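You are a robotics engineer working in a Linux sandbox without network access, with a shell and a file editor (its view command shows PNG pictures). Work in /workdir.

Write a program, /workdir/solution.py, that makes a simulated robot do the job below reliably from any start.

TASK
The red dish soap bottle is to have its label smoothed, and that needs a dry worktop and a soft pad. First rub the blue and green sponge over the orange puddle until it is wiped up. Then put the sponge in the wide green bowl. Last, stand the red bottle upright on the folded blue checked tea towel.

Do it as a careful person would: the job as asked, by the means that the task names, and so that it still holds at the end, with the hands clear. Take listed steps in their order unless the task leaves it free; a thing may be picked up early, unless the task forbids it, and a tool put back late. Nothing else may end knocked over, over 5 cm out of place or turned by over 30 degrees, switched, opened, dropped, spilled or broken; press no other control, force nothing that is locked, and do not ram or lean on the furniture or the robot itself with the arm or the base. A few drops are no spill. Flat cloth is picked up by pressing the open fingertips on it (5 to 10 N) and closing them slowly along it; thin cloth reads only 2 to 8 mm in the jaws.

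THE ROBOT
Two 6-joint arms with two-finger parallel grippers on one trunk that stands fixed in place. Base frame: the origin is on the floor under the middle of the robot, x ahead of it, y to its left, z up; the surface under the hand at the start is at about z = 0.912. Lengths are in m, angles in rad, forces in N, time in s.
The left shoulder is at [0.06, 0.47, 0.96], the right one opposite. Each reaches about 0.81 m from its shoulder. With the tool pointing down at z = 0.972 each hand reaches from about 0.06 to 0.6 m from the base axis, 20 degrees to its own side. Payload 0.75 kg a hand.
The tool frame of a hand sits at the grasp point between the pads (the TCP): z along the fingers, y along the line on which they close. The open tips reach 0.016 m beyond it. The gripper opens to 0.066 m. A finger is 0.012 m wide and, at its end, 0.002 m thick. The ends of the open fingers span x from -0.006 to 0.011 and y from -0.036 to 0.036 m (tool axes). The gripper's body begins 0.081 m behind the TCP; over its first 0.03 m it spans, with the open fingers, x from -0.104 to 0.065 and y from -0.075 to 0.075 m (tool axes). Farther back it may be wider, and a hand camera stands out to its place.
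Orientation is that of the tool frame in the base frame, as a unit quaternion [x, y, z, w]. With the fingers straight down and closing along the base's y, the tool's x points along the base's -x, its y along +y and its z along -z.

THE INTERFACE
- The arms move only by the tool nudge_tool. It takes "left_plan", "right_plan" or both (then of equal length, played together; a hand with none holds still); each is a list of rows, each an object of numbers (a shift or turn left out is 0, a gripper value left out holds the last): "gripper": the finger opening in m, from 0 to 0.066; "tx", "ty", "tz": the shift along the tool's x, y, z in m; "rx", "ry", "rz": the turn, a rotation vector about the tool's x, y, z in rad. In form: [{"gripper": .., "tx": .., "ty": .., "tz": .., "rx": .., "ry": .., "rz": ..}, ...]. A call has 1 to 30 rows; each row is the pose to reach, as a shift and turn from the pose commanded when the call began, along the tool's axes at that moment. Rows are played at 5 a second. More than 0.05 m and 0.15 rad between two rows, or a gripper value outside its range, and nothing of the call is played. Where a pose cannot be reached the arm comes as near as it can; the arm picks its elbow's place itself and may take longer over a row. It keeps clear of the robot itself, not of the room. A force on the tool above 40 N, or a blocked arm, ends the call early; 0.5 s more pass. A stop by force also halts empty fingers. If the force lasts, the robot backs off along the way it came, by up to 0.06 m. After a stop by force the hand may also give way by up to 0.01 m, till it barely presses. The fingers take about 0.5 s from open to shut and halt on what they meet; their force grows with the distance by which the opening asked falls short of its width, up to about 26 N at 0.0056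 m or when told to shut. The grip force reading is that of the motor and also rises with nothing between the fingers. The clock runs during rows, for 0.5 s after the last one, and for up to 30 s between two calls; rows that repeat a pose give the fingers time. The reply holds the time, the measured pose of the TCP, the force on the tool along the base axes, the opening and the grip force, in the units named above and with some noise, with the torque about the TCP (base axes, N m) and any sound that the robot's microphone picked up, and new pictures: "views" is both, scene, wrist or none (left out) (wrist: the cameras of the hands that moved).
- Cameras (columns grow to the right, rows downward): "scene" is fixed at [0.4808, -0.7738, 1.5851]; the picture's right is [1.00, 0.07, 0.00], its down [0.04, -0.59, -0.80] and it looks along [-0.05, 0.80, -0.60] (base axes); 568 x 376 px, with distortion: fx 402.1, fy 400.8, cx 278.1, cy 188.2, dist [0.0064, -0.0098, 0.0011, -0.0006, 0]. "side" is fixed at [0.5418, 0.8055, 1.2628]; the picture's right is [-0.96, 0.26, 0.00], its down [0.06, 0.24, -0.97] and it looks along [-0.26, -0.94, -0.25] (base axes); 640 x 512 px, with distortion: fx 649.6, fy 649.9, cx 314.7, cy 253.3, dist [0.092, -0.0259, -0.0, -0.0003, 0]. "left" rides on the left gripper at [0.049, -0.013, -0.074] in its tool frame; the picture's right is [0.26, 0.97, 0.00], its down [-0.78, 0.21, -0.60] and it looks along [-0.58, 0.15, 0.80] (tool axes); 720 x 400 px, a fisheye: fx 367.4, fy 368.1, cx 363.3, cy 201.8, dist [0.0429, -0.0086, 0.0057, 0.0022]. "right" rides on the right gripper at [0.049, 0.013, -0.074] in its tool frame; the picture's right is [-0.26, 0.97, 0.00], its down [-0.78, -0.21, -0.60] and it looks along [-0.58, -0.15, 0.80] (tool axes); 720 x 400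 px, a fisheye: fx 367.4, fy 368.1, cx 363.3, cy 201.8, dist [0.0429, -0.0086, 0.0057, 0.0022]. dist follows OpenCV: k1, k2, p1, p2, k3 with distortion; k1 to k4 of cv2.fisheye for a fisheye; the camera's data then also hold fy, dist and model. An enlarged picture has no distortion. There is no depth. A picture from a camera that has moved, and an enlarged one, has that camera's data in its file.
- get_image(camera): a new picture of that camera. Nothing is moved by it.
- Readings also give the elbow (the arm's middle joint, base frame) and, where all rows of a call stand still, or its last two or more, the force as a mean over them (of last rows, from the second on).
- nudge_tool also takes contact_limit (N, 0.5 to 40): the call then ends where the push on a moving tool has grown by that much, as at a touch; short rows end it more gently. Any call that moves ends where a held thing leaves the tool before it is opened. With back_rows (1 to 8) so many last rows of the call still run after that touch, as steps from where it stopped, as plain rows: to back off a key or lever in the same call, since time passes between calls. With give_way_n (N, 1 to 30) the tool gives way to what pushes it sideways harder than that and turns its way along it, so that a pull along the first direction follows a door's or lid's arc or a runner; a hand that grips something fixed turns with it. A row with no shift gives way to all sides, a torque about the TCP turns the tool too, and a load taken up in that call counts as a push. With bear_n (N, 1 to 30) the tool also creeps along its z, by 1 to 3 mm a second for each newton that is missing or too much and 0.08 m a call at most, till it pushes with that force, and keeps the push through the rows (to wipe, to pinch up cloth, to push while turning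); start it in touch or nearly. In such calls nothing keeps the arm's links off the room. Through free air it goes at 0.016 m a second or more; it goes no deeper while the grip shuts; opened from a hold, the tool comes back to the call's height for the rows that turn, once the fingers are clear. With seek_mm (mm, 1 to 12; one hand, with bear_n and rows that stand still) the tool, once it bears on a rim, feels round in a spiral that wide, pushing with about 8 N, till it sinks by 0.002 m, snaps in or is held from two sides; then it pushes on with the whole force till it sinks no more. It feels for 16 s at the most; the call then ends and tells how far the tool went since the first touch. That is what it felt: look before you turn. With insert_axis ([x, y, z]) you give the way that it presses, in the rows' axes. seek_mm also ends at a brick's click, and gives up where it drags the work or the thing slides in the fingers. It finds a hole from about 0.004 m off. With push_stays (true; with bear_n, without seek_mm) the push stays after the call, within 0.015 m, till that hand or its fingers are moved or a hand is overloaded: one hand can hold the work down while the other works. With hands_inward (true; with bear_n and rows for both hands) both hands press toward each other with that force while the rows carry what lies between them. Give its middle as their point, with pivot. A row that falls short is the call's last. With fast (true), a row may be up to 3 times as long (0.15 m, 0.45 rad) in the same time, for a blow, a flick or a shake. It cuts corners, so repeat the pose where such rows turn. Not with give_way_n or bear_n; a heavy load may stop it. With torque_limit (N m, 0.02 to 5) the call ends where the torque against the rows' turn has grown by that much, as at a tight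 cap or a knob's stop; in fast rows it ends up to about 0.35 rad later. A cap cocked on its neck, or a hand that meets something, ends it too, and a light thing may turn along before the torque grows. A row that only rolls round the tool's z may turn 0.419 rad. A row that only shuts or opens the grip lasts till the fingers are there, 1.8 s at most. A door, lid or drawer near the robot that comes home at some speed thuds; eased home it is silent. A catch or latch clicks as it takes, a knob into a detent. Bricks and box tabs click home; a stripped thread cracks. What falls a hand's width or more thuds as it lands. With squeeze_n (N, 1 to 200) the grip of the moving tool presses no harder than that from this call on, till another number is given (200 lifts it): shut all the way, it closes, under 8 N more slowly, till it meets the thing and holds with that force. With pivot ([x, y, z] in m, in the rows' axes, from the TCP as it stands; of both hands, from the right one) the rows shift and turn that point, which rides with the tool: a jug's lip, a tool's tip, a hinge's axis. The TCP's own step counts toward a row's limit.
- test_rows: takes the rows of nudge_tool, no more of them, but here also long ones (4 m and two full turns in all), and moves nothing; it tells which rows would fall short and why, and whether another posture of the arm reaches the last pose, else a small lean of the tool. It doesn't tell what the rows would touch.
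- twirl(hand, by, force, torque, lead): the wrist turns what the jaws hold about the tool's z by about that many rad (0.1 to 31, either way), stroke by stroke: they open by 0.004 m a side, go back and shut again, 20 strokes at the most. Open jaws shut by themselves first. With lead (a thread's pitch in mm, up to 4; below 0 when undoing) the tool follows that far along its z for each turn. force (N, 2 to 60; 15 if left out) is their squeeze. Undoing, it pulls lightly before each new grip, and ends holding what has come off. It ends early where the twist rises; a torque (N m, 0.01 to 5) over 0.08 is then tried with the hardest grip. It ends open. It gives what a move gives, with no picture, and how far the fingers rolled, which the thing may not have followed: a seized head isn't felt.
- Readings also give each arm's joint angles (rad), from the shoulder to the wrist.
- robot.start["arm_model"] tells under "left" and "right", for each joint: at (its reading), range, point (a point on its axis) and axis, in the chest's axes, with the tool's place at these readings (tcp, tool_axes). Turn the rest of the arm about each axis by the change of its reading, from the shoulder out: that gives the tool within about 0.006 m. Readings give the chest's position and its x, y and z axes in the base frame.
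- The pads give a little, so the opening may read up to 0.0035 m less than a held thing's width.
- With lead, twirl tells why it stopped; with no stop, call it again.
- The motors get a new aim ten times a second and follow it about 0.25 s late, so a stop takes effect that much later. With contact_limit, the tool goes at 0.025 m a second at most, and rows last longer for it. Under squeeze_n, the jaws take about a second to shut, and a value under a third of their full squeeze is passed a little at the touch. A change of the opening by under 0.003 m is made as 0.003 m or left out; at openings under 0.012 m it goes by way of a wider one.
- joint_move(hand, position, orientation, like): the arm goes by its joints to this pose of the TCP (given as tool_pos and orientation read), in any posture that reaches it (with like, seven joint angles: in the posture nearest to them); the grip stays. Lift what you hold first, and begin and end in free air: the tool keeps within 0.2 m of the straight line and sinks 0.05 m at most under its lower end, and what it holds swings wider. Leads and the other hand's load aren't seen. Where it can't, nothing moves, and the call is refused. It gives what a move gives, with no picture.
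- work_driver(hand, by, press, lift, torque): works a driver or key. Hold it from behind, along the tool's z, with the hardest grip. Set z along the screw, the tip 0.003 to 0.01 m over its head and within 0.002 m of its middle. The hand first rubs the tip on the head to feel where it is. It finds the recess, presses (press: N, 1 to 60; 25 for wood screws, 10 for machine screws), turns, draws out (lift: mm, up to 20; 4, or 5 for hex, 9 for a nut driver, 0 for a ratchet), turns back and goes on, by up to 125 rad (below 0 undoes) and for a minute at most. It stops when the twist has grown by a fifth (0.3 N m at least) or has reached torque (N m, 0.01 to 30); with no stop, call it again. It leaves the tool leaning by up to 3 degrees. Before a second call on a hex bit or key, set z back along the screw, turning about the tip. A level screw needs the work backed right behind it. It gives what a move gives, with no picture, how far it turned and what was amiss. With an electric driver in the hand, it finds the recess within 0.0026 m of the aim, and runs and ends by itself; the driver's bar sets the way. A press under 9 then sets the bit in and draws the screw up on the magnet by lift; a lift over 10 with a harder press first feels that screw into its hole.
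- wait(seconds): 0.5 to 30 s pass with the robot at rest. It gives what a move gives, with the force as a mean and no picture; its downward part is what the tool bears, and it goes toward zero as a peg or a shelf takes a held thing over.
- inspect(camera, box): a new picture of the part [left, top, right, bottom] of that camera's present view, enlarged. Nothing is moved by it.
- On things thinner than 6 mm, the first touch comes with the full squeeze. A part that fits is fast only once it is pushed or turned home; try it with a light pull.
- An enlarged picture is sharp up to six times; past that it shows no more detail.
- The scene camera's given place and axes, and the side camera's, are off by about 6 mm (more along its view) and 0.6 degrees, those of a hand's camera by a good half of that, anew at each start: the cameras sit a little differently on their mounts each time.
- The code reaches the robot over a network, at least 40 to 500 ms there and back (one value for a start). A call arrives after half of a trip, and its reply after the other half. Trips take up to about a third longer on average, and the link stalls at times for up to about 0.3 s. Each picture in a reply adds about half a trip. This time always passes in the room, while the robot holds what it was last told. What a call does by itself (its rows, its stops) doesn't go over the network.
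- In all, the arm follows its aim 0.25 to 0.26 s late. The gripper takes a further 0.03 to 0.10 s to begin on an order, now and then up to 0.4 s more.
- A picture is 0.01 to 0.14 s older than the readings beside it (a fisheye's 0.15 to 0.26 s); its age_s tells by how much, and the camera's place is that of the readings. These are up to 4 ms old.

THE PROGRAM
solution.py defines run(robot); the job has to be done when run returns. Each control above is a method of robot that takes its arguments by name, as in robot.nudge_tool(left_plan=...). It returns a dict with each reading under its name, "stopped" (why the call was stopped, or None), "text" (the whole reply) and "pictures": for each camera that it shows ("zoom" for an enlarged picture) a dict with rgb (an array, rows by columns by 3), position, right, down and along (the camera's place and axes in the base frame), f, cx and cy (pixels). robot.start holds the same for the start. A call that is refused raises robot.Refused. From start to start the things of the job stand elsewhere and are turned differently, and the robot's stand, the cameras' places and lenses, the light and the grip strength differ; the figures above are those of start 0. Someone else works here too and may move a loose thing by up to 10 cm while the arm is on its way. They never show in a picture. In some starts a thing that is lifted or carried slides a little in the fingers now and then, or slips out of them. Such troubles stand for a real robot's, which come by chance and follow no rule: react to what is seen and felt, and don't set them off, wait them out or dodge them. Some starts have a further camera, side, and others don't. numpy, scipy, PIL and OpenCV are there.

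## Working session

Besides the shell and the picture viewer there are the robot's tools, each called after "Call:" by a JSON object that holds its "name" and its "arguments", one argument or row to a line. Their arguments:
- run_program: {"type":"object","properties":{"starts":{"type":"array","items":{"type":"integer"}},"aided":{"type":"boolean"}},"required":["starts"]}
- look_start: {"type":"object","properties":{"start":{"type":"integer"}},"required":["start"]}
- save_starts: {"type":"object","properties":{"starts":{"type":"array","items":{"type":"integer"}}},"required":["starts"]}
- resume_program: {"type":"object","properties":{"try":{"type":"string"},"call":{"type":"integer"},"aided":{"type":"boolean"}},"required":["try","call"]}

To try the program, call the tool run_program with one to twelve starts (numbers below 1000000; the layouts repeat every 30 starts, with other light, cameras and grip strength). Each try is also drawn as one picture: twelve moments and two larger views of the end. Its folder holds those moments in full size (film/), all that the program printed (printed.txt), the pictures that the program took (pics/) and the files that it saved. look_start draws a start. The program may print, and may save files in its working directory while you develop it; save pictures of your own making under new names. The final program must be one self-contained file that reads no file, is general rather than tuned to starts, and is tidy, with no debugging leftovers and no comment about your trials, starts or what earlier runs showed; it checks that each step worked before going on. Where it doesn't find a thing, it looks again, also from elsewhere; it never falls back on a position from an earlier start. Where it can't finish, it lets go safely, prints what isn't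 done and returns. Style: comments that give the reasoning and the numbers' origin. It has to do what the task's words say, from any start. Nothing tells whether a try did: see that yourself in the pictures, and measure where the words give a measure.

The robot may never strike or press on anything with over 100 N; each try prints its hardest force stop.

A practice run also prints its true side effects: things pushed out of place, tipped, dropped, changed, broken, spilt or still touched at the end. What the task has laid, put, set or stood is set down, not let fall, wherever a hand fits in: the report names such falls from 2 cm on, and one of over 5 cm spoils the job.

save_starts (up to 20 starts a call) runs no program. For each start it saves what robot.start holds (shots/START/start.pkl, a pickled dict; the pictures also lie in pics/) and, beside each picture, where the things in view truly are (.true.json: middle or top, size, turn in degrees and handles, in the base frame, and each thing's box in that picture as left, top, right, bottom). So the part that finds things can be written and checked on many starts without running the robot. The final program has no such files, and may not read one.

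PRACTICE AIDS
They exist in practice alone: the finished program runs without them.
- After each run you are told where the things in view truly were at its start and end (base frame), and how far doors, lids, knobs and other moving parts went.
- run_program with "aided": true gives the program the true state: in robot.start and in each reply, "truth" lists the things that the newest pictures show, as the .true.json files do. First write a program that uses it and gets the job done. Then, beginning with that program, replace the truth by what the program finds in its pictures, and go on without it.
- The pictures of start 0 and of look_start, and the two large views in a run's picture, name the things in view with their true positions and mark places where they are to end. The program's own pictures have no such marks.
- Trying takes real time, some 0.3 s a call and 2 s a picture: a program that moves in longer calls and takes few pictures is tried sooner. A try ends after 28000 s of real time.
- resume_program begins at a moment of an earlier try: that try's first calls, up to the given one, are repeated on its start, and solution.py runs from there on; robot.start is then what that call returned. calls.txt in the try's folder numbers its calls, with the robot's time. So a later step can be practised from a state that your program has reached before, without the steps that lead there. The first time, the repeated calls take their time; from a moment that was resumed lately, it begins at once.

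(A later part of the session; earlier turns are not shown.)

```bash
cd /workdir && sed -n 285,540p dev/src/d_task.py
```

```text
        views = {camera: self.view(camera, past_bottle=False) for camera in self.fixed}
        self.puddle, heading = rough, self.right.heading_to(rough.place)
        # From these places the puddle shows between the picture's upper edge and the fingertips.
        for back, height in ((0.085, 0.11), (0.085, 0.11), (0.14, 0.17)):
            position = at_height(self.puddle.place, height) - back * level(heading)
            self.travel(self.right, position, tool_axes(heading, self.SPONGE_TILT))
            view = self.view("right")
            close = find_puddle(view)
            tell('puddle close', close); show('puddle', view, [close.points] if close else [])  #D
            if close and close.fit > 0.9 and apart(close.place, rough.place) < 0.08:
                self.puddle = close
                break
            # A part of it still tells where to aim.
            offset = puddle_offset(view, self.puddle)
            if offset is not None:
                self.puddle = Puddle(self.puddle.points - offset)
        for camera, view in views.items():
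            # The bottle may hide a part of the puddle: as this camera places it, errors and all.
            bottle = find_bottle(view)
            view.screens += [bottle.put(BOTTLE_BODY)] if bottle else []
            offset = puddle_offset(view, self.puddle)
            if offset is not None:
                self.shift[camera] = offset
        self.fixed.sort(key=lambda camera: camera not in self.shift)
        self.stand_back(self.right)

    # ----- The sponge --------------------------------------------------------------------------
    def sponge_pose(self, sponge, grasp, gap, height, roll):
        """The hand's pose with its leading fingertip `gap` m beside the sponge, `height` m up.

        `roll` dips that finger under the other. Higher up the hand keeps back, as its camera looks ahead.
        """
        frame = sponge.axes @ turn("z", grasp.flip)
        axes = frame @ turn("x", -grasp.side * roll) @ tool_axes(0.0, grasp.tilt)
        back = np.tan(grasp.tilt) * (height - self.TIP_HEIGHT) + 0.3 * max(0.0, height - 0.045)
        tip = sponge.place + frame @ [grasp.along + 0.005 - back, grasp.side * (SPONGE_W / 2 + gap), height]
        return tip - axes @ [0.0026, grasp.side * OPEN / 2, 0.016], axes

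    def choose_grasp(self, sponge):
        """Across the sponge's middle if there is room; beside the bowl, off centre."""
        best, least = None, np.inf
        tilts = self.SPONGE_TILT + np.radians([0, -12, 8])
        for grasp in map(Grasp._make, itertools.product((0.0, np.pi), (-1, 1), tilts, (0.0, -0.012, 0.012))):
            poses = [self.sponge_pose(sponge, grasp, *stage) for stage in self.HOVER + self.ENTRY]
            if not all(self.right.reaches(*pose) for pose in poses):
                continue
            off_line = abs(bearing(level(sponge.yaw + grasp.flip - self.right.heading_to(sponge.place))))
            crowded = max(0.0, 0.008 - self.gaps(self.right, poses, ["bottle"]).min())
            crowded += 2 * max(0.0, 0.02 - self.gaps(self.right, poses, ["bowl"]).min())
            # In units of 1 mm too little room: a right angle at the wrist counts as 1.2 mm, and
            # 12 mm off centre as 2 mm. The shove had better go away from the worktop's front edge.
            cost = 1000 * crowded + 0.5 * off_line ** 2 + 160 * abs(grasp.along)
            cost += 10 * abs(grasp.tilt - self.SPONGE_TILT) - 0.3 * grasp.side * np.sin(sponge.yaw + grasp.flip)
            # Of two equals, the hand keeps to the one that it is turned to.
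            cost += 0.2 * np.linalg.norm(to_vector(self.right.axes.T @ poses[0][1]))
            if cost < least:
                best, least = grasp, cost
        if best is None:
            raise Setback("the sponge is out of reach")
        print('grasp', best, least)  #D
        return best

    def pick_sponge(self):
        """Steer the open fingers round the sponge by the hand's camera, and check how they sit."""
        arm = self.right
        self.locate_bottle()
        self.locate_bowl()
        sponge = self.locate("sponge", lambda view: find_sponge(view, self.bowl), 0.7)
        grasp = self.choose_grasp(sponge)
        for _ in range(3):
            self.travel(arm, *self.sponge_pose(sponge, grasp, *self.HOVER[0]))
            view = self.view(arm.side)
            guesses = [sponge, find_sponge(view, self.bowl)]
            sponge = max((refine_sponge(view, guess) for guess in guesses if guess), key=lambda thing: thing.fit)
            tell('sponge first', sponge); show('sponge', view, [sponge.put(PAD_BODY), sponge.put(SPONGE_BODY)])  #D
            if sponge.fit < 0.6:
                raise Setback("the sponge isn't where it was")
            # In another posture the hand errs otherwise, so a longer way calls for a new search.
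            grasp = self.choose_grasp(sponge)
            if np.linalg.norm(self.sponge_pose(sponge, grasp, *self.HOVER[0])[0] - arm.position) < 0.03:
                break
        for stage in self.HOVER[1:] + self.HOVER[-1:] * 3:
            self.move(arm, *self.sponge_pose(sponge, grasp, *stage), step=0.015)
            view = self.view(arm.side)
            sponge = refine_sponge(view, sponge)
            miss = self.sponge_pose(sponge, grasp, *stage)[0] - arm.position
            tell(f'sponge {stage[1]} miss {(miss * 1000).round(1)}', sponge); show('sponge', view, [sponge.put(PAD_BODY), sponge.put(SPONGE_BODY)])  #D
            if sponge.fit < 0.55:
                raise Setback("the sponge isn't where it was")
            if stage is self.HOVER[-1] and np.linalg.norm(miss) < 0.004:
                break
        entry = [self.sponge_pose(sponge, grasp, *stage) for stage in self.ENTRY]
        self.drive(arm, arm.through(entry, 0.003, spin=0.04), hold=2)
        view = self.view(arm.side)
        shoved = sponge.place + sponge.axes @ turn("z", grasp.flip) @ [0.0, grasp.side * self.ENTRY[-1][0], 0.0]
        inside = refine_sponge(view, Thing(shoved, sponge.yaw, lean=sponge.lean))
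        tell(f'sponge in {(inside.put(0.027 * UP) - arm.position) @ arm.axes}', inside); show('sponge', view, [inside.put(PAD_BODY), inside.put(SPONGE_BODY)])  #D
        # A finger that has come down on the sponge's edge dents and tips it.
        if inside.fit < 0.7 or np.linalg.norm(inside.lean - sponge.lean) > 0.08 or apart(inside.place, shoved) > 0.012:
            self.move(arm, arm.position + 0.05 * UP, step=0.012)
            raise Setback("the fingers didn't come round the sponge")
        arm.grip(self.SPONGE_GRIP)
        self.holder, self.held = arm, "sponge"
        self.load = (inside.put(SPONGE_BODY) - arm.position) @ arm.axes
        self.sponge_tilt = float(np.arccos(-arm.axes[2, 2]))
        self.sponge_height = arm.position[2] - inside.place[2] + self.SAG
        self.move(arm, arm.position + self.SPONGE_LIFT * UP, step=0.009, within=0.005)

    def put_down_sponge(self, floor):
        """Let the sponge go on a floor `floor` m over the worktop, and feel that it stays behind.

        It is too soft for its touch to be felt through the joints' friction, so this goes by height.
        It fills the open fingers and may wedge in them as it springs back. It is loose only while
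        they open, so it gets some room to slide down then, and a little more at each new try.
        """
        arm = self.right
        place, axes = at_height(arm.position, self.sponge_height + floor), arm.axes
        self.holder = self.held = None
        for room in (0.007, 0.016, 0.023, 0.03):
            self.move(arm, place + room * UP, axes, step=0.008, within=0.004)
            arm.grip(OPEN)
            # From here the fingers close above a sponge that has stayed behind, even if it leans.
            self.move(arm, place + 0.039 * UP, axes, step=0.008, within=0.006)
            arm.grip(self.SPONGE_GRIP)
            if arm.squeeze < self.SPONGE_FELT:
                return self.release(arm)
        self.holder, self.held = arm, "sponge"
        raise Setback("the sponge sticks in the fingers")

    def wiping_lanes(self, dirt, height):
        """The hand's axes and a path on which the sponge passes over all of `dirt`, both ways."""
        arm, middle = self.right, dirt.mean(axis=0)
        steps = np.arange(-0.09, 0.091, 0.0075)
        best = None
        for swing in np.radians([0, -20, 20, -40, 40, -60, 60]):
            heading = arm.heading_to(middle) + swing
            frame, axes = turn("z", heading), tool_axes(heading, self.sponge_tilt)
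            grid = at_height(middle, height) + box(steps, steps, [0.0]) @ frame.T
            poses = [(point, axes) for point in grid]
            free = grid[(self.gaps(arm, poses) > 0.018) & [arm.reaches(*pose) for pose in poses]]
            if not len(free):
                continue
            # The sponge presses hardest near the fingers: count dirt that they can't get close to.
            offsets = abs((dirt[:, None] - free[None]) @ frame)[..., :2] / [SPONGE_L / 2, SPONGE_W / 2]
            cost = np.maximum(offsets.max(axis=2).min(axis=1) - 0.3, 0).mean() + 0.02 * abs(swing)
            if best is None or cost < best[0]:
                best = cost, frame, axes, free
            if cost < 0.02:
                break
        if best is None:
            raise Setback("there is no room to wipe")
        _, frame, axes, free = best
        local = (dirt - middle) @ frame
        low, high = local.min(axis=0)[:2], local.max(axis=0)[:2]
        corners = []
        for way in (0, 1):
            # Strokes overshoot by 1.5 cm; lanes are less than half the sponge's width apart.
            lanes = np.linspace(low[1 - way], high[1 - way], int(np.ceil((high - low)[1 - way] / 0.025)) + 1)
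            ends = [low[way] - 0.015, high[way] + 0.015]
            for k, lane in enumerate(lanes):
                corners += [np.roll([end, lane], way) for end in (ends[::-1] if k % 2 else ends)]
        strokes = [np.linspace(a, b, int(np.linalg.norm(b - a) / 0.015) + 2)[:-1] for a, b in zip(corners, corners[1:])]
        path = at_height(middle, height) + np.vstack(strokes + corners[-1:]) @ frame[:, :2].T
        # Points that come too near the bottle or the bowl give way to the nearest free ones.
        distances = np.linalg.norm(path[:, None] - free[None], axis=2)
        print('lanes', np.degrees(bearing(frame[:, 0])), best[0], len(path), distances.min(axis=1).max())  #D
        return axes, np.where(distances.min(axis=1, keepdims=True) > 0.0055, free[distances.argmin(axis=1)], path)

    def rub(self, dirt, depth):
        """Rub with the hand `depth` m under the height at which the sponge just lies on the worktop.

        The foam is the spring: pressing by force would sink it till the fingertips scrape.
        """
        arm = self.right
        axes, path = self.wiping_lanes(dirt, self.sponge_height - depth)
        self.travel(arm, at_height(path[0], self.sponge_height + self.SPONGE_LIFT), axes, step=0.02, within=0.008)
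        self.move(arm, path[0], axes, step=0.007)
        self.drive(arm, arm.through([(point, axes) for point in path[1:]], 0.02), hold=2)
        self.view('left'); self.view('right')  #D
        self.move(arm, at_height(arm.position, self.sponge_height + self.SPONGE_LIFT), axes, step=0.01, within=0.006)

    def dirt_left(self, warmth):
        """The worktop points at the puddle's place that are warmer in colour than the rest."""
        arm = self.right
        heading = arm.heading_to(self.puddle.place)
        aside = at_height(self.puddle.place, self.sponge_height + self.SPONGE_LIFT) - 0.13 * level(heading)
        self.travel(arm, aside, tool_axes(heading, self.sponge_tilt), step=0.02, within=0.008)
        steps = np.arange(-0.1, 0.101, 0.002)
        points = self.puddle.place + box(steps, steps, [0.0])
        beyond = beyond_hull(hull_of(self.puddle.points[:, :2]), points[:, :2])
        seen, dirty = np.zeros(len(points), bool), np.zeros(len(points), bool)

        def blurred(values):
            """Over 14 mm, which evens out the worktop's speckle."""
            return cv2.blur(values.reshape(len(steps), -1).astype(np.float32), (7, 7)).ravel()

        for swing in (0.0, -0.3, 0.3):
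            self.stand_back(self.left, swing)
            for camera in self.fixed + ["left"]:
                view = self.view(camera)
                clear = view.sees(points)
                for body in (self.bottle.put(BOTTLE_BODY), self.bowl.put(BOWL_BODY), arm.put(self.load)):
                    clear &= ~view.covers(body, points, 0.012)
                warm = view.read(view.warmth, view.project(points)[None])[0]
                if (clear & (beyond > 0.015)).sum() < 500:
                    continue
                warm = blurred((warm - np.median(warm[clear & (beyond > 0.015)])) * clear)
                # Rubbing smears the puddle by up to 2 cm.
                seen, dirty = seen | clear, dirty | (clear & (beyond < 0.02) & (warm > warmth))
                print('dirt', camera, clear[beyond < 0].mean(), warm[beyond < 0.02].max()); show('dirt', view, [self.puddle.points])  #D
            if seen[beyond < 0].mean() > 0.97:
                break
        # What no camera could see counts as still wet.
        return points[dirty | (~seen & (beyond < -0.005))]

    def wipe(self):
        if self.held != "sponge":
            self.pick_sponge()
        dirt = self.puddle.points
        # Each round presses harder; the fingertips' corners start 10 mm up. A faint tint that
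        # outlasts several rounds is no liquid but light thrown back by the bottle.
        for depth, warmth in ((0.003, 0.07), (0.005, 0.09), (0.007, 0.13), (0.008, 0.2)):
            self.locate_bottle()
            self.locate_bowl()
            self.rub(dirt, depth)
            dirt = self.dirt_left(warmth)
            if not len(dirt):
                return
        raise Setback("some of the puddle is still there")

    def sponge_in_bowl(self):
        """Whether the sponge's blue sides show in the bowl's well."""
        steps = np.arange(-0.06, 0.061, 0.002)
        points = at_height(self.bowl.place, 0.025) + box(steps, steps, [0.0])
        for camera in self.fixed + list(self.arms):
            view = self.view(camera)
            blue = view.read(view.blue, view.project(points)[None])[0] * view.sees(points)
            print('blue in bowl', camera, blue.sum() * 0.002 ** 2); show('inbowl', view, [points])  #D
            # A fifth of the sponge's short side.
            if blue.sum() * 0.002 ** 2 > 0.2 * SPONGE_W * SPONGE_H:
                return True
        return False

    def bowl_pose(self, lift):
        """The hand's pose with the sponge `lift` m over the bowl's floor, as central as it reaches."""
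        arm = self.right
        heading = arm.heading_to(self.bowl.place)
        for short, more in sorted(itertools.product(np.arange(0, 0.041, 0.005), np.radians(np.arange(0, 21, 2))),
                                  key=lambda option: option[0] / 0.005 + option[1] / np.radians(3)):
            position = at_height(self.bowl.place, self.sponge_height + BOWL_FLOOR) - short * level(heading)
            axes = tool_axes(heading, self.sponge_tilt + more)
            if arm.reaches(position + 0.03 * UP, axes):
                return position + lift * UP, axes
        raise Setback("the bowl is out of reach")

    def stow_sponge(self):
```

```bash
cd /workdir && cat dev/src/a_geometry.py && cat dev/src/z_debug.py && cat dev/build.sh && cat dev/only_bottle.py
```

```text
"""Wipe up the puddle with the sponge, put the sponge in the bowl, stand the bottle on the towel.

Things are found by their colours and then placed exactly by fitting their outlines. The arms'
readings are off by some degrees, so each grasp is steered by the hand's own camera.

1. The right hand looks at the puddle from close by, and the fixed cameras are matched to it.
2. It takes the sponge across its width and rubs in lanes till no camera sees a trace.
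3. It lowers the sponge into the bowl and feels that it has stayed there.
4. The hand that reaches best takes the bottle by its cap and carries it low to the towel. From a
   far place it is set down on the way, where the other hand takes over.

Every step ends with a check. If that fails, or a thing has slipped or been moved, the hands put
down what they hold, stand back, and the step begins again with a new look.
"""
import itertools
import re
from contextlib import suppress
from typing import NamedTuple

import cv2
import numpy as np
from scipy.optimize import least_squares
from scipy.spatial import KDTree
from scipy.spatial.transform import Rotation

# ---------------------------------------------------------------------------------------------
# Dimensions (m). The robot's come from its data sheet and arm model, the things' were measured
# in pictures. Where a thing stands is always found anew.
# ---------------------------------------------------------------------------------------------
TABLE = 0.912
UP = np.array([0.0, 0.0, 1.0])
SHOULDER = {"left": np.array([0.06, 0.47, 0.96]), "right": np.array([0.06, -0.47, 0.96])}
UPPER_ARM, FOREARM, HAND = 0.3058, 0.300, 0.1997
OPEN = 0.066

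SPONGE_L, SPONGE_W, SPONGE_H, SPONGE_PAD, SPONGE_CORNER = 0.0935, 0.063, 0.029, 0.0045, 0.008
BOWL_R, BOWL_H, BOWL_FOOT_R, BOWL_FLOOR = 0.114, 0.045, 0.05, 0.008
# The towel lies 3 mm thick, but its fold stands higher.
TOWEL_L, TOWEL_W, TOWEL_H, TOWEL_FOLD = 0.325, 0.23, 0.003, 0.016
# The red part of the bottle as ovals: height, half width, half thickness, squareness.
BOTTLE = np.array([[0.004, 0.038, 0.023, 2.6], [0.107, 0.039, 0.024, 2.6], [0.122, 0.039, 0.024, 2.6],
                   [0.133, 0.0376, 0.023, 2.5], [0.1876, 0.014, 0.014, 2.0]])
NECK_R, CAP_R, NOZZLE_R, CAP_LOW, CAP_HIGH, BOTTLE_H = 0.0128, 0.0151, 0.0095, 0.195, 0.210, 0.225


def turn(axis, angle):
    return Rotation.from_euler(axis, angle).as_matrix()


def from_vector(rotation_vector):
    return Rotation.from_rotvec(rotation_vector).as_matrix()


def to_vector(rotation):
    return Rotation.from_matrix(rotation).as_rotvec()


def unit(v):
    return v / np.maximum(np.linalg.norm(v, axis=-1, keepdims=True), 1e-12)


def level(angle):
    return np.array([np.cos(angle), np.sin(angle), 0.0])


def bearing(v):
    return float(np.arctan2(v[1], v[0]))


def at_height(point, height):
    """The point of the same x and y that lies `height` over the worktop."""
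    return np.array([point[0], point[1], TABLE + height])


def apart(a, b):
    """Distance along the worktop."""
    return float(np.hypot(a[0] - b[0], a[1] - b[1]))


def box(xs, ys, zs):
    return np.stack(np.meshgrid(xs, ys, zs, indexing="ij"), axis=-1).reshape(-1, 3).astype(float)


def oval(z, a, b, squareness=2.0, n=32):
    """A level superellipse."""
    t = np.arange(n) * 2 * np.pi / n
    ring = np.c_[np.cos(t), np.sin(t)]
    return np.c_[np.sign(ring) * abs(ring) ** (2 / squareness) * [a, b], np.full(n, z)]


def rounded_rectangle(length, width, corner, z):
    t = (np.arange(24) + 0.5) * 2 * np.pi / 24
    centres = np.c_[np.sign(np.cos(t)) * (length / 2 - corner), np.sign(np.sin(t)) * (width / 2 - corner)]
    return np.c_[centres + corner * np.c_[np.cos(t), np.sin(t)], np.full(24, z)]


def hull_of(xy):
    return xy[cv2.convexHull(xy.astype(np.float32), returnPoints=False).ravel()]


def beyond_hull(hull, xy):
    """How far each point lies outside a convex outline (negative: inside)."""
    edges = np.roll(hull, -1, axis=0) - hull
    normals = unit(np.c_[edges[:, 1], -edges[:, 0]])
    return (xy @ normals.T - (hull * normals).sum(axis=1)).max(axis=1)


VERBOSE = False
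np.set_printoptions(precision=4, suppress=True, linewidth=220)
def trace(arm, reply, goal, options):
    e = arm.position - goal[0]
    print(f"  [{reply['time']:.1f} {arm.side[0]}] p {arm.position} err {(e*1000).round(1)} rot {np.degrees(to_vector(arm.axes @ goal[1].T)).round(1)} F {reply[arm.side+'_wrist_force']} w {arm.opening} g {reply[arm.side+'_grasp_force']} q {np.round(reply[arm.side+'_joint angles'],2)[[0,1,3,4,5,6]]} {reply['stopped'] or ''} { {k: v for k, v in options.items() if k != 'insert_axis'} or ''}")
    extra = [l for l in reply['text'].split('\n') if not l.startswith(('left', 'right', 'time', 'chest', 'stopped', 'stops so'))]
    if np.linalg.norm(e) > 0.03: print('TEXT', reply['text'].replace('\n', ' | '))
    if extra: print('     ', ' | '.join(extra)[:300])
def show(name, view, bodies):
    im = view.rgb[:, :, ::-1].copy()
    for b in bodies:
        h = hull_of(view.flat(b)); h2 = np.roll(h, -1, 0)
        uv = view.pixels((h[:, None] + (h2 - h)[:, None] * np.linspace(0, 1, 8)[:, None]).reshape(-1, 2))
        cv2.polylines(im, [np.clip(uv * 16, -3e4, 3e4).astype(np.int32)], True, (0, 255, 255), 1, cv2.LINE_AA, 4)
    show.n = getattr(show, 'n', 0) + 1
    cv2.imwrite(f'dbg_{show.n:02d}_{name}.jpg', im, [1, 92])
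def tell(name, t):
    print(name, None if t is None else f'{t.place} yaw {np.degrees(t.yaw):.1f} lean {np.degrees(t.lean).round(1)} fit {t.fit:.2f}')
import builtins
def print(*args):
    text = ' '.join(map(str, args))
    with open('log.txt', 'a') as f: f.write(text + '\n')
    if text.startswith(('Setback', 'Done', 'Not done', 'The hands', 'NOT', 'DONE')): builtins.print(text[:200])
def truth(job, arm, name):
    r = job.robot.get_image(camera=job.fixed[0])
    for t in r.get('truth', []):
        if 'bottle' in t['name']:
            if name == 'gripped': truth.base = arm.position[2] - t['centre'][2]
            clear = round(job.clearance(arm) * 1000) if name != 'gripped' else 0
            print('TRUTH', name, t['centre'], 'rel', round((t.get('yaw') - np.degrees(arm.heading_to(arm.position)) + 90) % 180 - 90), 'tilt', t.get('tilt'), 'foot', round((t['foot_top_z'][0] - TABLE) * 1000), 'clear', clear, 'true', round((arm.position[2] - t['centre'][2] - truth.base) * 1000), 'slid', round(job.slid * 1000), 'w', round(arm.opening * 1000, 1), 'g', arm.squeeze, 'rim', round(job.rim * 1000, 1))
#!/bin/bash
# build.sh [final]: join the sources; "final" drops the debug lines.
cd /workdir
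if [ "$1" = final ]; then cat dev/src/[a-d]_*.py | grep -v '#D$' > solution.py
else cat dev/src/[a-d]_*.py dev/src/z_debug.py > solution.py; fi
python3 -m py_compile solution.py && rm -rf __pycache__ && wc -l solution.py
def run(robot):
    job = Job(robot)
    job.attempt(job.survey)
    try:
        job.attempt(job.stand_bottle, 8)
        print('Done')
    except Setback as e:
        print('Not done', e)
```

```bash
cd /workdir && cat dev/src/c_arm.py
```

```text
# ---------------------------------------------------------------------------------------------
# The arms
# ---------------------------------------------------------------------------------------------
def tool_axes(heading, tilt):
    """Fingers tilted from straight down toward `heading`, closing level, the camera below them."""
    along = level(heading) * np.sin(tilt) - UP * np.cos(tilt)
    closing = level(heading + np.pi / 2)
    return np.c_[np.cross(closing, along), closing, along]


def beam(a, b, radius):
    across = unit(np.cross(b - a, [0.01, 0.0, 1.0]))
    third = unit(np.cross(b - a, across))
    return np.array([end + radius * (i * across + j * third) for end in (a, b) for i in (-1, 1) for j in (-1, 1)])


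# The corners of a finger's end and the slopes of its edges per metre back from it, in tool axes
# with y counted outward from the pad: the camera side, the far side, and the outer edge.
TIP_NEAR, TIP_FAR = np.array([0.0078, 0.0, 0.016]), np.array([-0.0025, 0.0, 0.016])
EDGE_NEAR, EDGE_FAR = np.array([0.172, 0.131, -1.0]), np.array([-0.364, 0.101, -1.0])
EDGE_OUTER = np.array([0.172, 0.535, -1.0])
FINGER = np.vstack([TIP_NEAR, TIP_FAR, TIP_NEAR + [0, 0.002, 0], TIP_FAR + [0, 0.002, 0],
                    TIP_NEAR + 0.066 * EDGE_NEAR, TIP_FAR + 0.066 * EDGE_FAR,
                    box([-0.02, 0.02], [0.039], [-0.05]), box([-0.02, 0.02], [0.008, 0.036], [-0.075])])
# The rail, the motor block with the wrist, the mount on the far side, and the camera.
HAND_PARTS = [box([-0.025, 0.025], [-0.075, 0.075], [-0.075, -0.10]),
              box([-0.04, 0.025], [-0.03, 0.03], [-0.10, -0.22]),
              box([-0.11, -0.04], [-0.028, 0.028], [-0.085, -0.135]),
              box([0.025, 0.066], [-0.028, 0.028], [-0.066, -0.092])]


def fingers(opening):
    return [(FINGER + [0, opening / 2, 0]) * [1, side, 1] for side in (-1, 1)]


def hand_points(opening):
    """Points spread over the hand, in tool axes, for clearances."""
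    blends = np.linspace(0, 1, 7)[:, None, None, None]
    points = np.vstack([(blends * part[:, None] + (1 - blends) * part[None]).reshape(-1, 3)
                        for part in fingers(opening) + HAND_PARTS])
    return points[np.unique(np.round(points / 0.008), axis=0, return_index=True)[1]]


def camera_offset(view):
    """How far a hand's camera sits from its given place, from the open fingers' edges in `view`.

    `view` has its pose in tool axes. The camera sits on its mount only to within some millimetres,
    which is as much as the play between the sponge and the open fingers.
    """
    edges = [(TIP_NEAR, TIP_FAR, 2), (TIP_FAR, TIP_FAR + 0.036 * EDGE_FAR, 5),
             (TIP_NEAR + [0, 0.001, 0], TIP_NEAR + [0, 0.001, 0] + 0.036 * EDGE_OUTER, 5),
             (TIP_NEAR + 0.008 * EDGE_NEAR, TIP_NEAR + 0.04 * EDGE_NEAR, 3)]
    points, ways = [], []
    for side in (-1, 1):
        for start, end, pieces in edges:
            t = (np.arange(8 * pieces)[:, None] + 0.5) / (8 * pieces)
            points.append((start + (end - start) * t + [0, OPEN / 2, 0]) * [1, side, 1])
            ways.append(np.tile((end - start) * [1, side, 1], (len(t), 1)))
    points, ways = np.vstack(points), np.vstack(ways)
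    tangent = unit(view.project(points + 0.01 * ways) - view.project(points))
    offset = np.zeros(3)
    for blur, span, steps in ((2.0, 0.011, 23), (1.2, 0.0015, 9), (1.2, 0.0004, 5)):
        image = cv2.GaussianBlur(np.log(view.rgb.astype(np.float32) + 12), (0, 0), blur)
        tries = offset + box(*[np.linspace(-span, span, steps)] * 3)
        uv = view.project((points - tries[:, None]).reshape(-1, 3)).reshape(len(tries), -1, 2)
        slope = (view.read(cv2.Sobel(image, cv2.CV_32F, 0, 1, scale=blur / 8), uv) * tangent[:, :1]
                 - view.read(cv2.Sobel(image, cv2.CV_32F, 1, 0, scale=blur / 8), uv) * tangent[:, 1:])
        # Averaging along short pieces cancels the worktop's speckle; strong edges are capped.
        strength = np.linalg.norm(slope.reshape(len(tries), -1, 8, 3).mean(axis=2), axis=2)
        offset = tries[(strength / (strength + 0.12)).mean(axis=1).argmax()]
    return offset


class Arm:
    """One arm: its readings, its geometry, and moves that allow for its joints' friction."""

    # By how much the command leads the waist, the shoulder and the elbow (rad): as they turn
    # back or up, as they turn on or down, and at the most while they rest. Taken a little short
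    # of what was measured, so that corrections don't overshoot.
    FREE = np.array([[-0.002, -0.011, -0.0085], [0.002, 0.011, 0.0085], [0.002, 0.011, 0.0085]])
    # The bottle's weight shifts and widens these dead bands.
    LADEN = np.array([[-0.002, -0.042, -0.014], [0.002, -0.003, 0.004], [0.002, -0.024, 0.0]])
    # The wrist stays 1 cm short of the stretched arm, and away from the waist's axis.
    FAR, NEAR = UPPER_ARM + FOREARM - 0.010, 0.10

    def __init__(self, robot, side):
        self.robot, self.side, self.shoulder = robot, side, SHOULDER[side]
        self.lag, self.band = np.zeros(3), self.FREE
        self.update(robot.start)
        picture = robot.start["pictures"][side]
        position, axes = View.given_pose(picture)
        position, self.camera_axes = (position - self.position) @ self.axes, self.axes.T @ axes
        self.camera_position = position + camera_offset(View(picture, (position, self.camera_axes)))

    def update(self, reply):
        self.position = np.array(reply[self.side + "_tool_pos"], float)
        self.axes = Rotation.from_quat(reply[self.side + "_orientation"]).as_matrix()
        self.opening = reply[self.side + "_gripper_width"]
        self.squeeze = reply[self.side + "_grasp_force"]
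        self.elbow = np.array(reply[self.side + "_elbow"], float)
        self.angles = [float(angle) for angle in reply[self.side + "_joint angles"]]

    def put(self, points):
        return self.position + points @ self.axes.T

    def camera_pose(self):
        return self.put(self.camera_position), self.axes @ self.camera_axes

    def bodies(self):
        """The arm as convex bodies in the base frame."""
        wrist = self.position - HAND * self.axes[:, 2]
        return ([self.put(part) for part in fingers(self.opening) + HAND_PARTS]
                + [beam(self.shoulder, self.elbow, 0.045), beam(self.elbow, wrist, 0.035)])

    def joints(self, position, axes):
        """Waist, shoulder and elbow angles for a tool pose, with the elbow up."""
        w = position - HAND * axes[:, 2] - self.shoulder
        bend = np.arccos(np.clip((w @ w - UPPER_ARM ** 2 - FOREARM ** 2) / (2 * UPPER_ARM * FOREARM), -1, 1))
        rise = np.arctan2(w[2], np.hypot(w[0], w[1]))
        rise += np.arctan2(FOREARM * np.sin(bend), UPPER_ARM + FOREARM * np.cos(bend))
        return np.array([bearing(w), -rise, bend])

    def shifted(self, position, axes, change):
        """Where a tool pose goes if waist, shoulder and elbow turn by `change`."""
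        def links(q):
            upper, fore = turn("z", q[0]) @ turn("y", q[1]), turn("z", q[0]) @ turn("y", q[1] + q[2])
            return UPPER_ARM * upper[:, 0] + FOREARM * fore[:, 0], fore

        q = self.joints(position, axes)
        (wrist, fore), (new_wrist, new_fore) = links(q), links(q + change)
        new_axes = new_fore @ fore.T @ axes
        return position + new_wrist - wrist + HAND * (new_axes - axes)[:, 2], new_axes

    def by_elbow(self, position, axes):
        """The position of that height and heading which is reached without raising the shoulder."""
        waist, dip, _ = self.joints(position, axes)
        dip = max(dip, self.joints(self.position, self.axes)[1])
        rise = position[2] - HAND * axes[2, 2] - self.shoulder[2]
        reach = UPPER_ARM * np.cos(dip) + np.sqrt(max(0.0, FOREARM ** 2 - (rise + UPPER_ARM * np.sin(dip)) ** 2))
        return self.shoulder + reach * level(waist) + rise * UP + HAND * axes[:, 2]

    def reaches(self, position, axes, spare=0.0):
        w = position - HAND * axes[:, 2] - self.shoulder
        return np.linalg.norm(w) < self.FAR - spare and np.hypot(w[0], w[1]) > self.NEAR

    def is_level(self):
        return self.axes[2, 2] > -0.3

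    def heading_to(self, point):
        return bearing(point - self.shoulder)

    def polar(self, point):
        """A point's distance and heading from the shoulder."""
        return np.array([apart(self.shoulder, point), self.heading_to(point)])

    def through(self, stops, step, spin=0.11):
        """Poses along straight ways from here through the stops, `step` m and `spin` rad apart at most."""
        poses = []
        for (p0, a0), (p1, a1) in zip([(self.position, self.axes)] + stops, stops):
            way = to_vector(a0.T @ a1)
            count = int(max(1, np.ceil(np.linalg.norm(p1 - p0) / step), np.ceil(np.linalg.norm(way) / spin)))
            poses += [(p0 + (p1 - p0) * k / count, a0 @ from_vector(way * k / count)) for k in range(1, count + 1)]
        return poses

    def follow(self, poses, grip=None, hold=0, **options):
        """Run through tool poses, as they are to be read.

        Returns why it stopped early, or None, and the poses that are left then.
        Rows count from the commanded pose, which leads the reading by the joints' lag. Each row
        leads by the lag that the joints will have on their way to it.
        """
        poses = list(poses) + [poses[-1]] * hold
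        low, high, resting = self.band
        for first in range(0, len(poses), 30):
            start_q = self.joints(self.position, self.axes)
            origin, origin_axes = self.shifted(self.position, self.axes, self.lag)
            rows, q, lag, needed = [], start_q, self.lag, np.minimum(self.lag, resting)
            for position, axes in poses[first:first + 30]:
                change = self.joints(position, axes) - q
                # A joint that is to turn by less than one count of its encoder is left alone.
                moves = abs(change) > 0.0015
                needed, q = np.where(moves, np.where(change < 0, low, high), needed), q + change * moves
                # The wide laden band is crossed in two rows, which keeps each within its limit.
                lag = lag + np.clip(needed - lag, -np.ptp(self.FREE), np.ptp(self.FREE))
                aim, aim_axes = self.shifted(position, axes, lag)
                values = [*(aim - origin) @ origin_axes, *to_vector(origin_axes.T @ aim_axes)]
                rows.append(dict(zip(("tx", "ty", "tz", "rx", "ry", "rz"), map(float, values))))
            if grip is not None:
                rows[0]["gripper"] = grip
            reply = self.robot.nudge_tool(**{self.side + "_plan": rows}, **options)
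            self.update(reply)
            trace(self, reply, poses[first:first + 30][-1], options)  #D
            # A joint that didn't budge has used up less of its dead band than was meant.
            turned = self.joints(self.position, self.axes) - start_q
            stuck = abs(turned) < 0.002
            print('JOINTS', self.side[0], int(self.band is self.LADEN), len(rows), int(bool(reply['stopped']) or 'bear_n' in options), *(np.r_[q, lag - self.lag, q - start_q, turned - q + start_q] * 1000).round(1))  #D
            self.lag = np.where(stuck, np.clip(lag + q - start_q - turned, low, high), lag)
            if reply["stopped"]:
                # A stop makes the measured pose the commanded one.
                self.lag = np.zeros(3)
                row = re.search(r"row (\d+)", reply["stopped"])
                return reply["stopped"], poses[first + (int(row[1]) - 1 if row else 0):]
            # Friction and load account for 2 cm at most.
            if np.linalg.norm(self.position - position) > 0.035:
                return "it fell short", poses[first:]
        return None, []

    def swing(self, position, axes):
        """Go to a pose by the joints. Along a line, the arm stalls where its wrist is straight."""
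        reply = self.robot.joint_move(hand=self.side, position=position.tolist(), like=self.angles,
                                      orientation=Rotation.from_matrix(axes).as_quat().tolist())
        self.update(reply)
        trace(self, reply, (position, axes), {'swing': 1})  #D
        self.lag = np.clip(self.joints(position, axes) - self.joints(self.position, self.axes), *self.band[:2])

    def grip(self, opening, **options):
        """Set the fingers, and give them time to get there."""
        self.follow([(self.position, self.axes)], grip=opening, hold=4, **options)
```

```bash
cd /workdir && cat dev/log.sh; for s in 544 602; do echo "=== $s"; grep -v '^JOINTS' runs/047_start$s/log.txt | grep -n -B16 -m1 "missed" | cut -c1-220; done
```

```text
#!/bin/bash
# log.sh RUN_START [from-pattern] [to-pattern]: compact log (Q=1 keeps joint angles)
f=$(ls -d /workdir/runs/${1%_*}_start${1#*_})/log.txt
q='s/ q \[[^]]*\]//'; [ -n "$Q" ] && q='s/xxxx//'
grep -v 'stops so far\|^JOINTS\|^TEXT' $f | sed -n "/${2:-.}/,/${3:-NEVERMATCH}/p" | sed -E 's/ +/ /g; s/\[ /[/g; s/ \]/]/g; s/ rot \[[^]]*\]//; '"$q"'; s/; the commanded pose is now the measured one//; s/ \(the readings are from after the stop\)//; s/ \((right|left) hand\)//; s/the force on the tool passed its limit/FORCE/; s/ yaw 0.0 lean \[0. 0.\]//; s/ lean \[0. 0.\]//' | cut -c1-${W:-200}
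=== 544
31-  [27.3 r] p [ 0.5804 -0.0349  1.1097] err [ 0.   0.7 -4.3] rot [-0.5  0.3  0.1] F [11.4, 9.8, 2.3] w 0.0659 g 0.0 q [ 0.7   0.49  1.4  -0.01 -0.34  0.01]  
32-red 0.95 0.0
33-cap [ 0.5773 -0.0357  0.9116] yaw 105.0 lean [0.5 0.2] fit 0.73
34-   back 0.0 miss [-4.4 -0.5 -0.5]
35-  [28.8 r] p [ 0.5799 -0.0353  1.1102] err [-0.3  0.4 -3.9] rot [ 0.2  0.2 -0.2] F [8.8, 6.1, -1.9] w 0.0659 g 0.0 q [ 0.7   0.49  1.4   0.01 -0.36  0.  ]  
36-red 0.95 0.0
37-cap [ 0.5792 -0.037   0.9112] yaw 110.8 lean [ 0.2 -0.2] fit 0.74
38-   back 0.0 miss [-3.5 -1.   0.3]
39-  [30.3 r] p [ 0.5801 -0.0344  1.1131] err [-0.6  1.5 -0.6] rot [0.  0.1 0.1] F [0.5, 1.4, -6.6] w 0.0659 g 0.0 q [ 0.7   0.49  1.4   0.   -0.35 -0.  ]  
40-red 0.95 0.0
41-cap [ 0.5791 -0.0363  0.9114] yaw 113.3 lean [ 0.4 -0.2] fit 0.69
42-   back 0.0 miss [-0.8 -1.6 -0.5]
43-  [32.4 r] p [ 0.5798 -0.0374  1.0945] err [-1.  -1.6  7.1] rot [-0.1 -0.3  0.2] F [1.6, 3.4, 6.1] w 0.0659 g 0.1 q [ 0.69  0.5   1.44 -0.02 -0.41  0.02]  
44-  [34.2 r] p [ 0.5796 -0.0376  1.0948] err [-0.2 -0.2  0.3] rot [ 0.3 -0.3  0.2] F [-3.6, -0.9, 4.5] w 0.0343 g 32.7 q [ 0.69  0.5   1.44 -0.03 -0.42  0.02]  
45-gripped 0.005500000000000033
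46-TRUTH gripped [0.563, -0.024, 1.024] rel 61 tilt 0 foot 0 clear 0 true 0 slid 0 w 34.3 g 32.7 rim 5.5
47:Setback: the fingers missed the bottle's shoulder.
=== 602
36-  [39.4 l] p [0.5446 0.0567 1.1015] err [ 0.2  0.  -6. ] rot [0.7 0.4 0.3] F [12.7, -9.9, 0.9] w 0.066 g 0.0 q [ 0.71  0.36  1.62  0.01 -0.43  0.  ]  
37-red 0.75 0.0
38-cap [0.5383 0.0568 0.905 ] yaw 37.4 lean [-0.6  1.1] fit 0.69
39-   back 0.0 miss [-5.9 -0.1 -0.1]
40-  [41.3 l] p [0.5447 0.0566 1.1031] err [ 0.3 -0.3 -4.3] rot [ 0.1  0.5 -0. ] F [-1.6, 2.1, -7.4] w 0.066 g 0.1 q [ 0.71  0.36  1.62  0.   -0.43  0.02]  
41-red 0.75703126 0.0
42-cap [0.5383 0.0566 0.905 ] yaw 36.6 lean [-0.7  1.1] fit 0.71
43-   back 0.0 miss [-4.3  0.1 -0.3]
44-  [43.1 l] p [0.5454 0.0558 1.107 ] err [ 0.9 -1.2 -0.4] rot [ 0.1  0.  -0.1] F [-2.9, 1.0, -9.2] w 0.066 g 0.1 q [ 0.7   0.36  1.61 -0.01 -0.43  0.03]  
45-red 0.85 0.0
46-cap [0.5382 0.0567 0.9049] yaw 37.0 lean [-0.6  1.1] fit 0.70
47-   back 0.0 miss [-0.4 -0.1 -1.4]
48-  [45.6 l] p [0.5428 0.0573 1.091 ] err [-1.   0.9 10.1] rot [-0.6 -0.7 -0.1] F [3.4, -1.9, 6.7] w 0.066 g 0.1 q [ 0.71  0.38  1.65  0.   -0.51  0.02]  
49-  [47.7 l] p [0.5435 0.0581 1.0907] err [ 0.7  0.8 -0.3] rot [-0.2  0.1  0.3] F [1.0, 1.6, 5.8] w 0.0306 g 25.3 q [ 0.71  0.38  1.65  0.01 -0.51  0.01]  
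50-gripped 0.0020000000000000295
51-TRUTH gripped [0.526, 0.047, 1.025] rel -31 tilt 0 foot 0 clear 0 true 0 slid 0 w 30.6 g 25.3 rim 2.0
52:Setback: the fingers missed the bottle's shoulder.
```

```bash
cd /workdir && ls runs/047_start636 | head -20; ls runs | tail -12; cat runs/047_start636/printed.txt | head -40; grep -c . runs/047_start636/calls.txt; tail -3 runs/047_start636/calls.txt
```

```text
calls.txt
dbg_01_puddle.jpg
dbg_02_bottle.jpg
dbg_03_bottle.jpg
dbg_04_bottle.jpg
dbg_05_bottle.jpg
dbg_06_bottle.jpg
dbg_07_bottle.jpg
dbg_08_bottle.jpg
dbg_09_bottle.jpg
dbg_10_bottle.jpg
dbg_11_bottle.jpg
dbg_12_bottle.jpg
dbg_13_bottle.jpg
dbg_14_bottle.jpg
dbg_15_bottle.jpg
dbg_16_bottle.jpg
dbg_17_bottle.jpg
dbg_18_bottle.jpg
dbg_19_bottle.jpg
046_start271840
046_start512346
046_start544
046_start602
047_start1031
047_start271840
047_start512346
047_start544
047_start602
047_start636
047_start640
047_start648
Setback: the bottle has slid in the fingers.
Setback: the bottle has slid in the fingers.
Setback: the bottle has slid in the fingers.
Setback: the bottle has slid in the fingers.
Done
319
317 341.1 s get_image
318 341.4 s get_image
319 341.8 s get_image
```

```bash
cd /workdir && grep -v '^JOINTS' runs/047_start636/log.txt | grep -n -A45 -m2 "^gripped" | tail -62 | cut -c1-200
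```

```text
66-cap [0.6314 0.0082 0.9169] yaw -11.4 lean [ 0.4 -0.7] fit 0.98
67-  [61.7 l] p [0.5324 0.0883 1.1146] err [ 1.8  1.2 -4.7] rot [0.3 0.6 0.5] F [1.6, -1.1, 6.7] w 0.0659 g 0.0 q [ 0.68  0.26  1.74  0.01 -0.46 -0.02]  {'swing': 1}
68-  [63.2 l] p [0.562  0.0594 1.1076] err [  0.4  -2.4 -11.7] rot [ 0.8  0.8 -0.4] F [-13.7, 10.3, -2.2] w 0.0659 g 0.0 q [ 0.68  0.39  1.56 -0.02 -0.4   0.  ]  
69-red 0.8 0.0
70-cap [ 0.631  -0.0006  0.9183] yaw -9.9 lean [-0.4 -2.3] fit 0.81
71-   back 0.09 miss [-13.3  -5.7  -1.9]
72-  [65.2 l] p [0.5947 0.0236 1.1195] err [ 0.2 -1.  -1.1] rot [ 0.2 -0.  -0. ] F [-9.8, 9.4, 0.4] w 0.0659 g 0.1 q [ 0.7   0.55  1.28 -0.01 -0.33 -0.02]  
73-red 0.8 0.0
74-cap [0.6303 0.002  0.9165] yaw -8.1 lean [-0.2 -2.2] fit 0.77
75-   back 0.04 miss [ 0.6  1.9 -2.2]
76-  [66.9 l] p [ 0.625  -0.0002  1.1182] err [ 0.  -1.1 -0.6] rot [-0.1 -0.2 -0.3] F [-19.3, 15.0, -3.5] w 0.0659 g 0.0 q [ 0.69  0.7   1.02 -0.03 -0.22  0.01]  
77-red 0.8390625 0.0
78-cap [0.6336 0.0031 0.9154] yaw -3.8 lean [-0.2 -2.9] fit 0.69
79-   back 0.0 miss [ 0.5  2.  -0.8]
80-  [68.9 l] p [0.6268 0.0025 1.0879] err [-0.2  0.8 -3.3] rot [0.3 0.9 0.1] F [2.9, -3.3, 5.1] w 0.0659 g 0.1 q [ 0.69  0.72  1.08 -0.01 -0.3  -0.02]  
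81-  [70.8 l] p [0.6264 0.0023 1.0877] err [-0.4 -0.2 -0.2] rot [-0.2 -0.2  0.2] F [1.7, -1.5, 4.9] w 0.0376 g 23.5 q [ 0.69  0.73  1.08  0.   -0.3  -0.03]  
82:gripped 0.017500000000000043
83-TRUTH gripped [0.632, 0.012, 1.025] rel 26 tilt 0 foot 0 clear 0 true 0 slid 0 w 37.6 g 23.5 rim 17.5
84-cap error [ 0.0045 -0.0313]
85-plan left [0.6372 0.023 ] -> [ 0.59  -0.028] 4.22 r 0.730 -> 0.727
86-  [72.6 l] p [0.6264 0.0021 1.0878] err [ 0.  -0.2  0.1] rot [-0.1  0.   0.1] F [3.5, -4.1, -4.6] w 0.0376 g 22.7 q [ 0.69  0.73  1.08  0.01 -0.3  -0.04]  
87-  [74.3 l] p [ 0.6306 -0.0007  1.1158] err [-0.   0.5  0.1] rot [-0.1 -0.1 -0.3] F [-12.7, 8.2, -11.1] w 0.0344 g 22.4 q [ 0.69  0.72  0.99 -0.01 -0.21 -0.01]  
88-TRUTH haul [0.638, 0.014, 1.05] rel 20 tilt 6 foot 22 clear 27 true 3 slid 1 w 34.4 g 22.4 rim 17.5
89-  [75.8 l] p [ 0.615  -0.0201  1.1174] err [-0.3 -1.1  0.7] rot [0.  0.2 0.4] F [-8.3, 9.1, -9.8] w 0.0342 g 22.8 q [ 0.73  0.72  0.98  0.06 -0.2  -0.09]  
90-TRUTH haul [0.622, -0.005, 1.052] rel 19 tilt 6 foot 24 clear 29 true 3 slid 1 w 34.2 g 22.8 rim 17.5
91-  [77.4 l] p [ 0.5991 -0.0368  1.1119] err [-0.6 -0.2 -4.8] rot [ 0.6  0.4 -0.3] F [8.9, -10.5, -2.3] w 0.034 g 22.8 q [ 0.75  0.73  0.99 -0.01 -0.2  -0.01]  
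92-TRUTH haul [0.607, -0.022, 1.046] rel 18 tilt 6 foot 19 clear 24 true 3 slid 1 w 34.0 g 22.8 rim 17.5
93-  [78.9 l] p [ 0.5836 -0.0532  1.1157] err [ 0.4  0.2 -0.5] rot [ 0.1 -0.   0.2] F [-7.2, 7.8, -8.4] w 0.034 g 23.3 q [ 0.79  0.73  0.99  0.03 -0.21 -0.05]  
94-TRUTH haul [0.592, -0.039, 1.05] rel 19 tilt 6 foot 22 clear 27 true 3 slid 1 w 34.0 g 23.3 rim 17.5
95-towel by scene [0.53  0.26  0.912] yaw 84.0 lean [0. 0.] fit 0.65
96-  [81.0 l] p [ 0.5839 -0.0535  1.104 ] err [ 0.3 -0.3  2.3] rot [-0.1 -0.3  0. ] F [2.3, -3.0, 1.7] w 0.034 g 23.4 q [ 0.79  0.74  1.01  0.02 -0.24 -0.05]  
97-  [83.6 l] p [ 0.5812 -0.0528  1.0921] err [ -2.7   0.7 -11.9] rot [-1.  -0.9 -0.4] F [0.0, -0.9, 2.1] w 0.034 g 22.7 q [ 0.79  0.74  1.05 -0.01 -0.32 -0.02]  {'bear_n': 5}
98-TRUTH down [0.592, -0.04, 1.027] rel 19 tilt 6 foot -2 clear 3 true 2 slid 1 w 34.0 g 22.7 rim 17.5
99-  [85.4 l] p [ 0.5821 -0.0521  1.0933] err [0.9 0.7 1.2] rot [-0.2 -0.3  0.1] F [1.5, -1.8, 2.5] w 0.0659 g 0.1 q [ 0.78  0.74  1.05 -0.01 -0.33 -0.02]  
100-  [87.2 l] p [ 0.5845 -0.054   1.1046] err [  2.4  -1.9 -15.2] rot [0.6 0.5 0.1] F [-2.0, 3.4, -6.1] w 0.0659 g 0.0 q [ 0.78  0.74  1.    0.   -0.26 -0.03]  
101-  [89.9 l] p [0.5125 0.0163 1.1109] err [-1.3 -0.4 -3.7] rot [0.6 0.7 0.1] F [13.9, -13.3, -1.0] w 0.0659 g 0.0 q [ 0.79  0.38  1.6   0.   -0.48 -0.03]  
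102-  [92.1 l] p [0.512  0.0155 1.1301] err [ -0.5  -0.8 -10.8] rot [ 0.7  0.7 -0.2] F [-15.8, 15.3, -9.8] w 0.0659 g 0.1 q [ 0.79  0.44  0.98 -0.    0.78  0.  ]  {'swing': 1}
103-  [95.5 l] p [0.2459 0.2322 1.1577] err [ 2.5 -0.4 -4.3] rot [0.7 0.5 0.2] F [8.1, -8.6, 6.6] w 0.0659 g 0.0 q [ 0.91 -0.23  1.5   0.    1.74 -0.  ]  
104-bottle by scene [ 0.61   -0.0239  0.912 ] yaw 152.1 lean [0. 0.] fit 0.84
105-towel by scene [0.526 0.26  0.912] yaw 88.0 lean [0. 0.] fit 0.65
106-bowl by scene [ 0.6547 -0.1897  0.912 ] yaw 0.0 lean [0. 0.] fit 1.00
107-plan right [ 0.61   -0.0239] -> [0.558 0.028] 3.04 r 0.708 -> 0.704
108-  [99.5 r] p [ 0.4935 -0.1172  1.1119] err [-2.3 -0.7 -2.6] rot [-0.5  0.8  0.3] F [-12.0, -8.2, -3.8] w 0.0659 g 0.2 q [ 0.68  0.13  1.51  0.01  0.56 -0.01]  
109-red 0.8734375 0.0
110-cap [ 0.6043 -0.029   0.9195] yaw 147.8 lean [1.9 0.7] fit 0.90
111-  [101.8 r] p [ 0.5077 -0.1131  1.1186] err [ 0.5  1.7 -3.3] rot [-0.7  0.4 -0. ] F [1.8, 2.3, 6.9] w 0.0659 g 0.0 q [ 0.67  0.16  1.88  0.01 -0.5   0.02]  {'swing': 1}
112-  [103.4 r] p [ 0.5393 -0.0887  1.1134] err [ 0.8  1.2 -8.5] rot [-0.3  0.5  0.2] F [-12.4, -9.0, -1.8] w 0.0659 g 0.1 q [ 0.67  0.28  1.72 -0.   -0.47  0.04]  
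113-red 0.9 0.0
114-cap [ 0.601  -0.0287  0.9207] yaw 153.7 lean [2.4 0.4] fit 0.76
115-   back 0.09 miss [-9.9  1.2 -5.1]
116-  [105.3 r] p [ 0.5738 -0.0605  1.1214] err [ 0.3 -0.2 -1.6] rot [ 0.2  0.1 -0.1] F [-12.6, -12.4, -2.8] w 0.0659 g 0.0 q [ 0.67  0.41  1.5   0.01 -0.4   0.03]  
117-red 0.9463379 0.0
118-cap [ 0.6018 -0.0281  0.9195] yaw 154.1 lean [ 2.5 -0. ] fit 0.76
119-   back 0.04 miss [-0.4  1.  -0.6]
120-  [107.1 r] p [ 0.6042 -0.0339  1.1206] err [ 0.3  1.2 -1.2] rot [-0.1  0.2  0.2] F [-17.0, -12.7, -2.6] w 0.0659 g 0.0 q [ 0.68  0.55  1.27 -0.   -0.31  0.04]  
121-red 0.85 0.0
122-cap [ 0.6029 -0.0254  0.9189] yaw 148.5 lean [ 3.4 -0.5] fit 0.69
123-   back 0.0 miss [-0.6 -0.8 -1.4]
124-  [109.0 r] p [ 0.6037 -0.0338  1.0917] err [-0.1  0.1 -2.9] rot [-0.4  0.4  0.3] F [3.6, 2.4, 4.1] w 0.0659 g 0.1 q [ 0.68  0.58  1.33  0.   -0.41  0.04]  
125-  [110.8 r] p [ 0.6042 -0.0349  1.0915] err [ 0.5 -1.1 -0.2] rot [ 0.3  0.1 -0.5] F [1.2, 0.0, 5.9] w 0.0443 g 23.1 q [ 0.68  0.58  1.33  0.02 -0.41  0.03]  
126-gripped 0.018000000000000044
127-TRUTH gripped [0.605, -0.035, 1.024] rel -68 tilt 0 foot 0 clear 0 true 0 slid 0 w 44.3 g 23.1 rim 18.0
```

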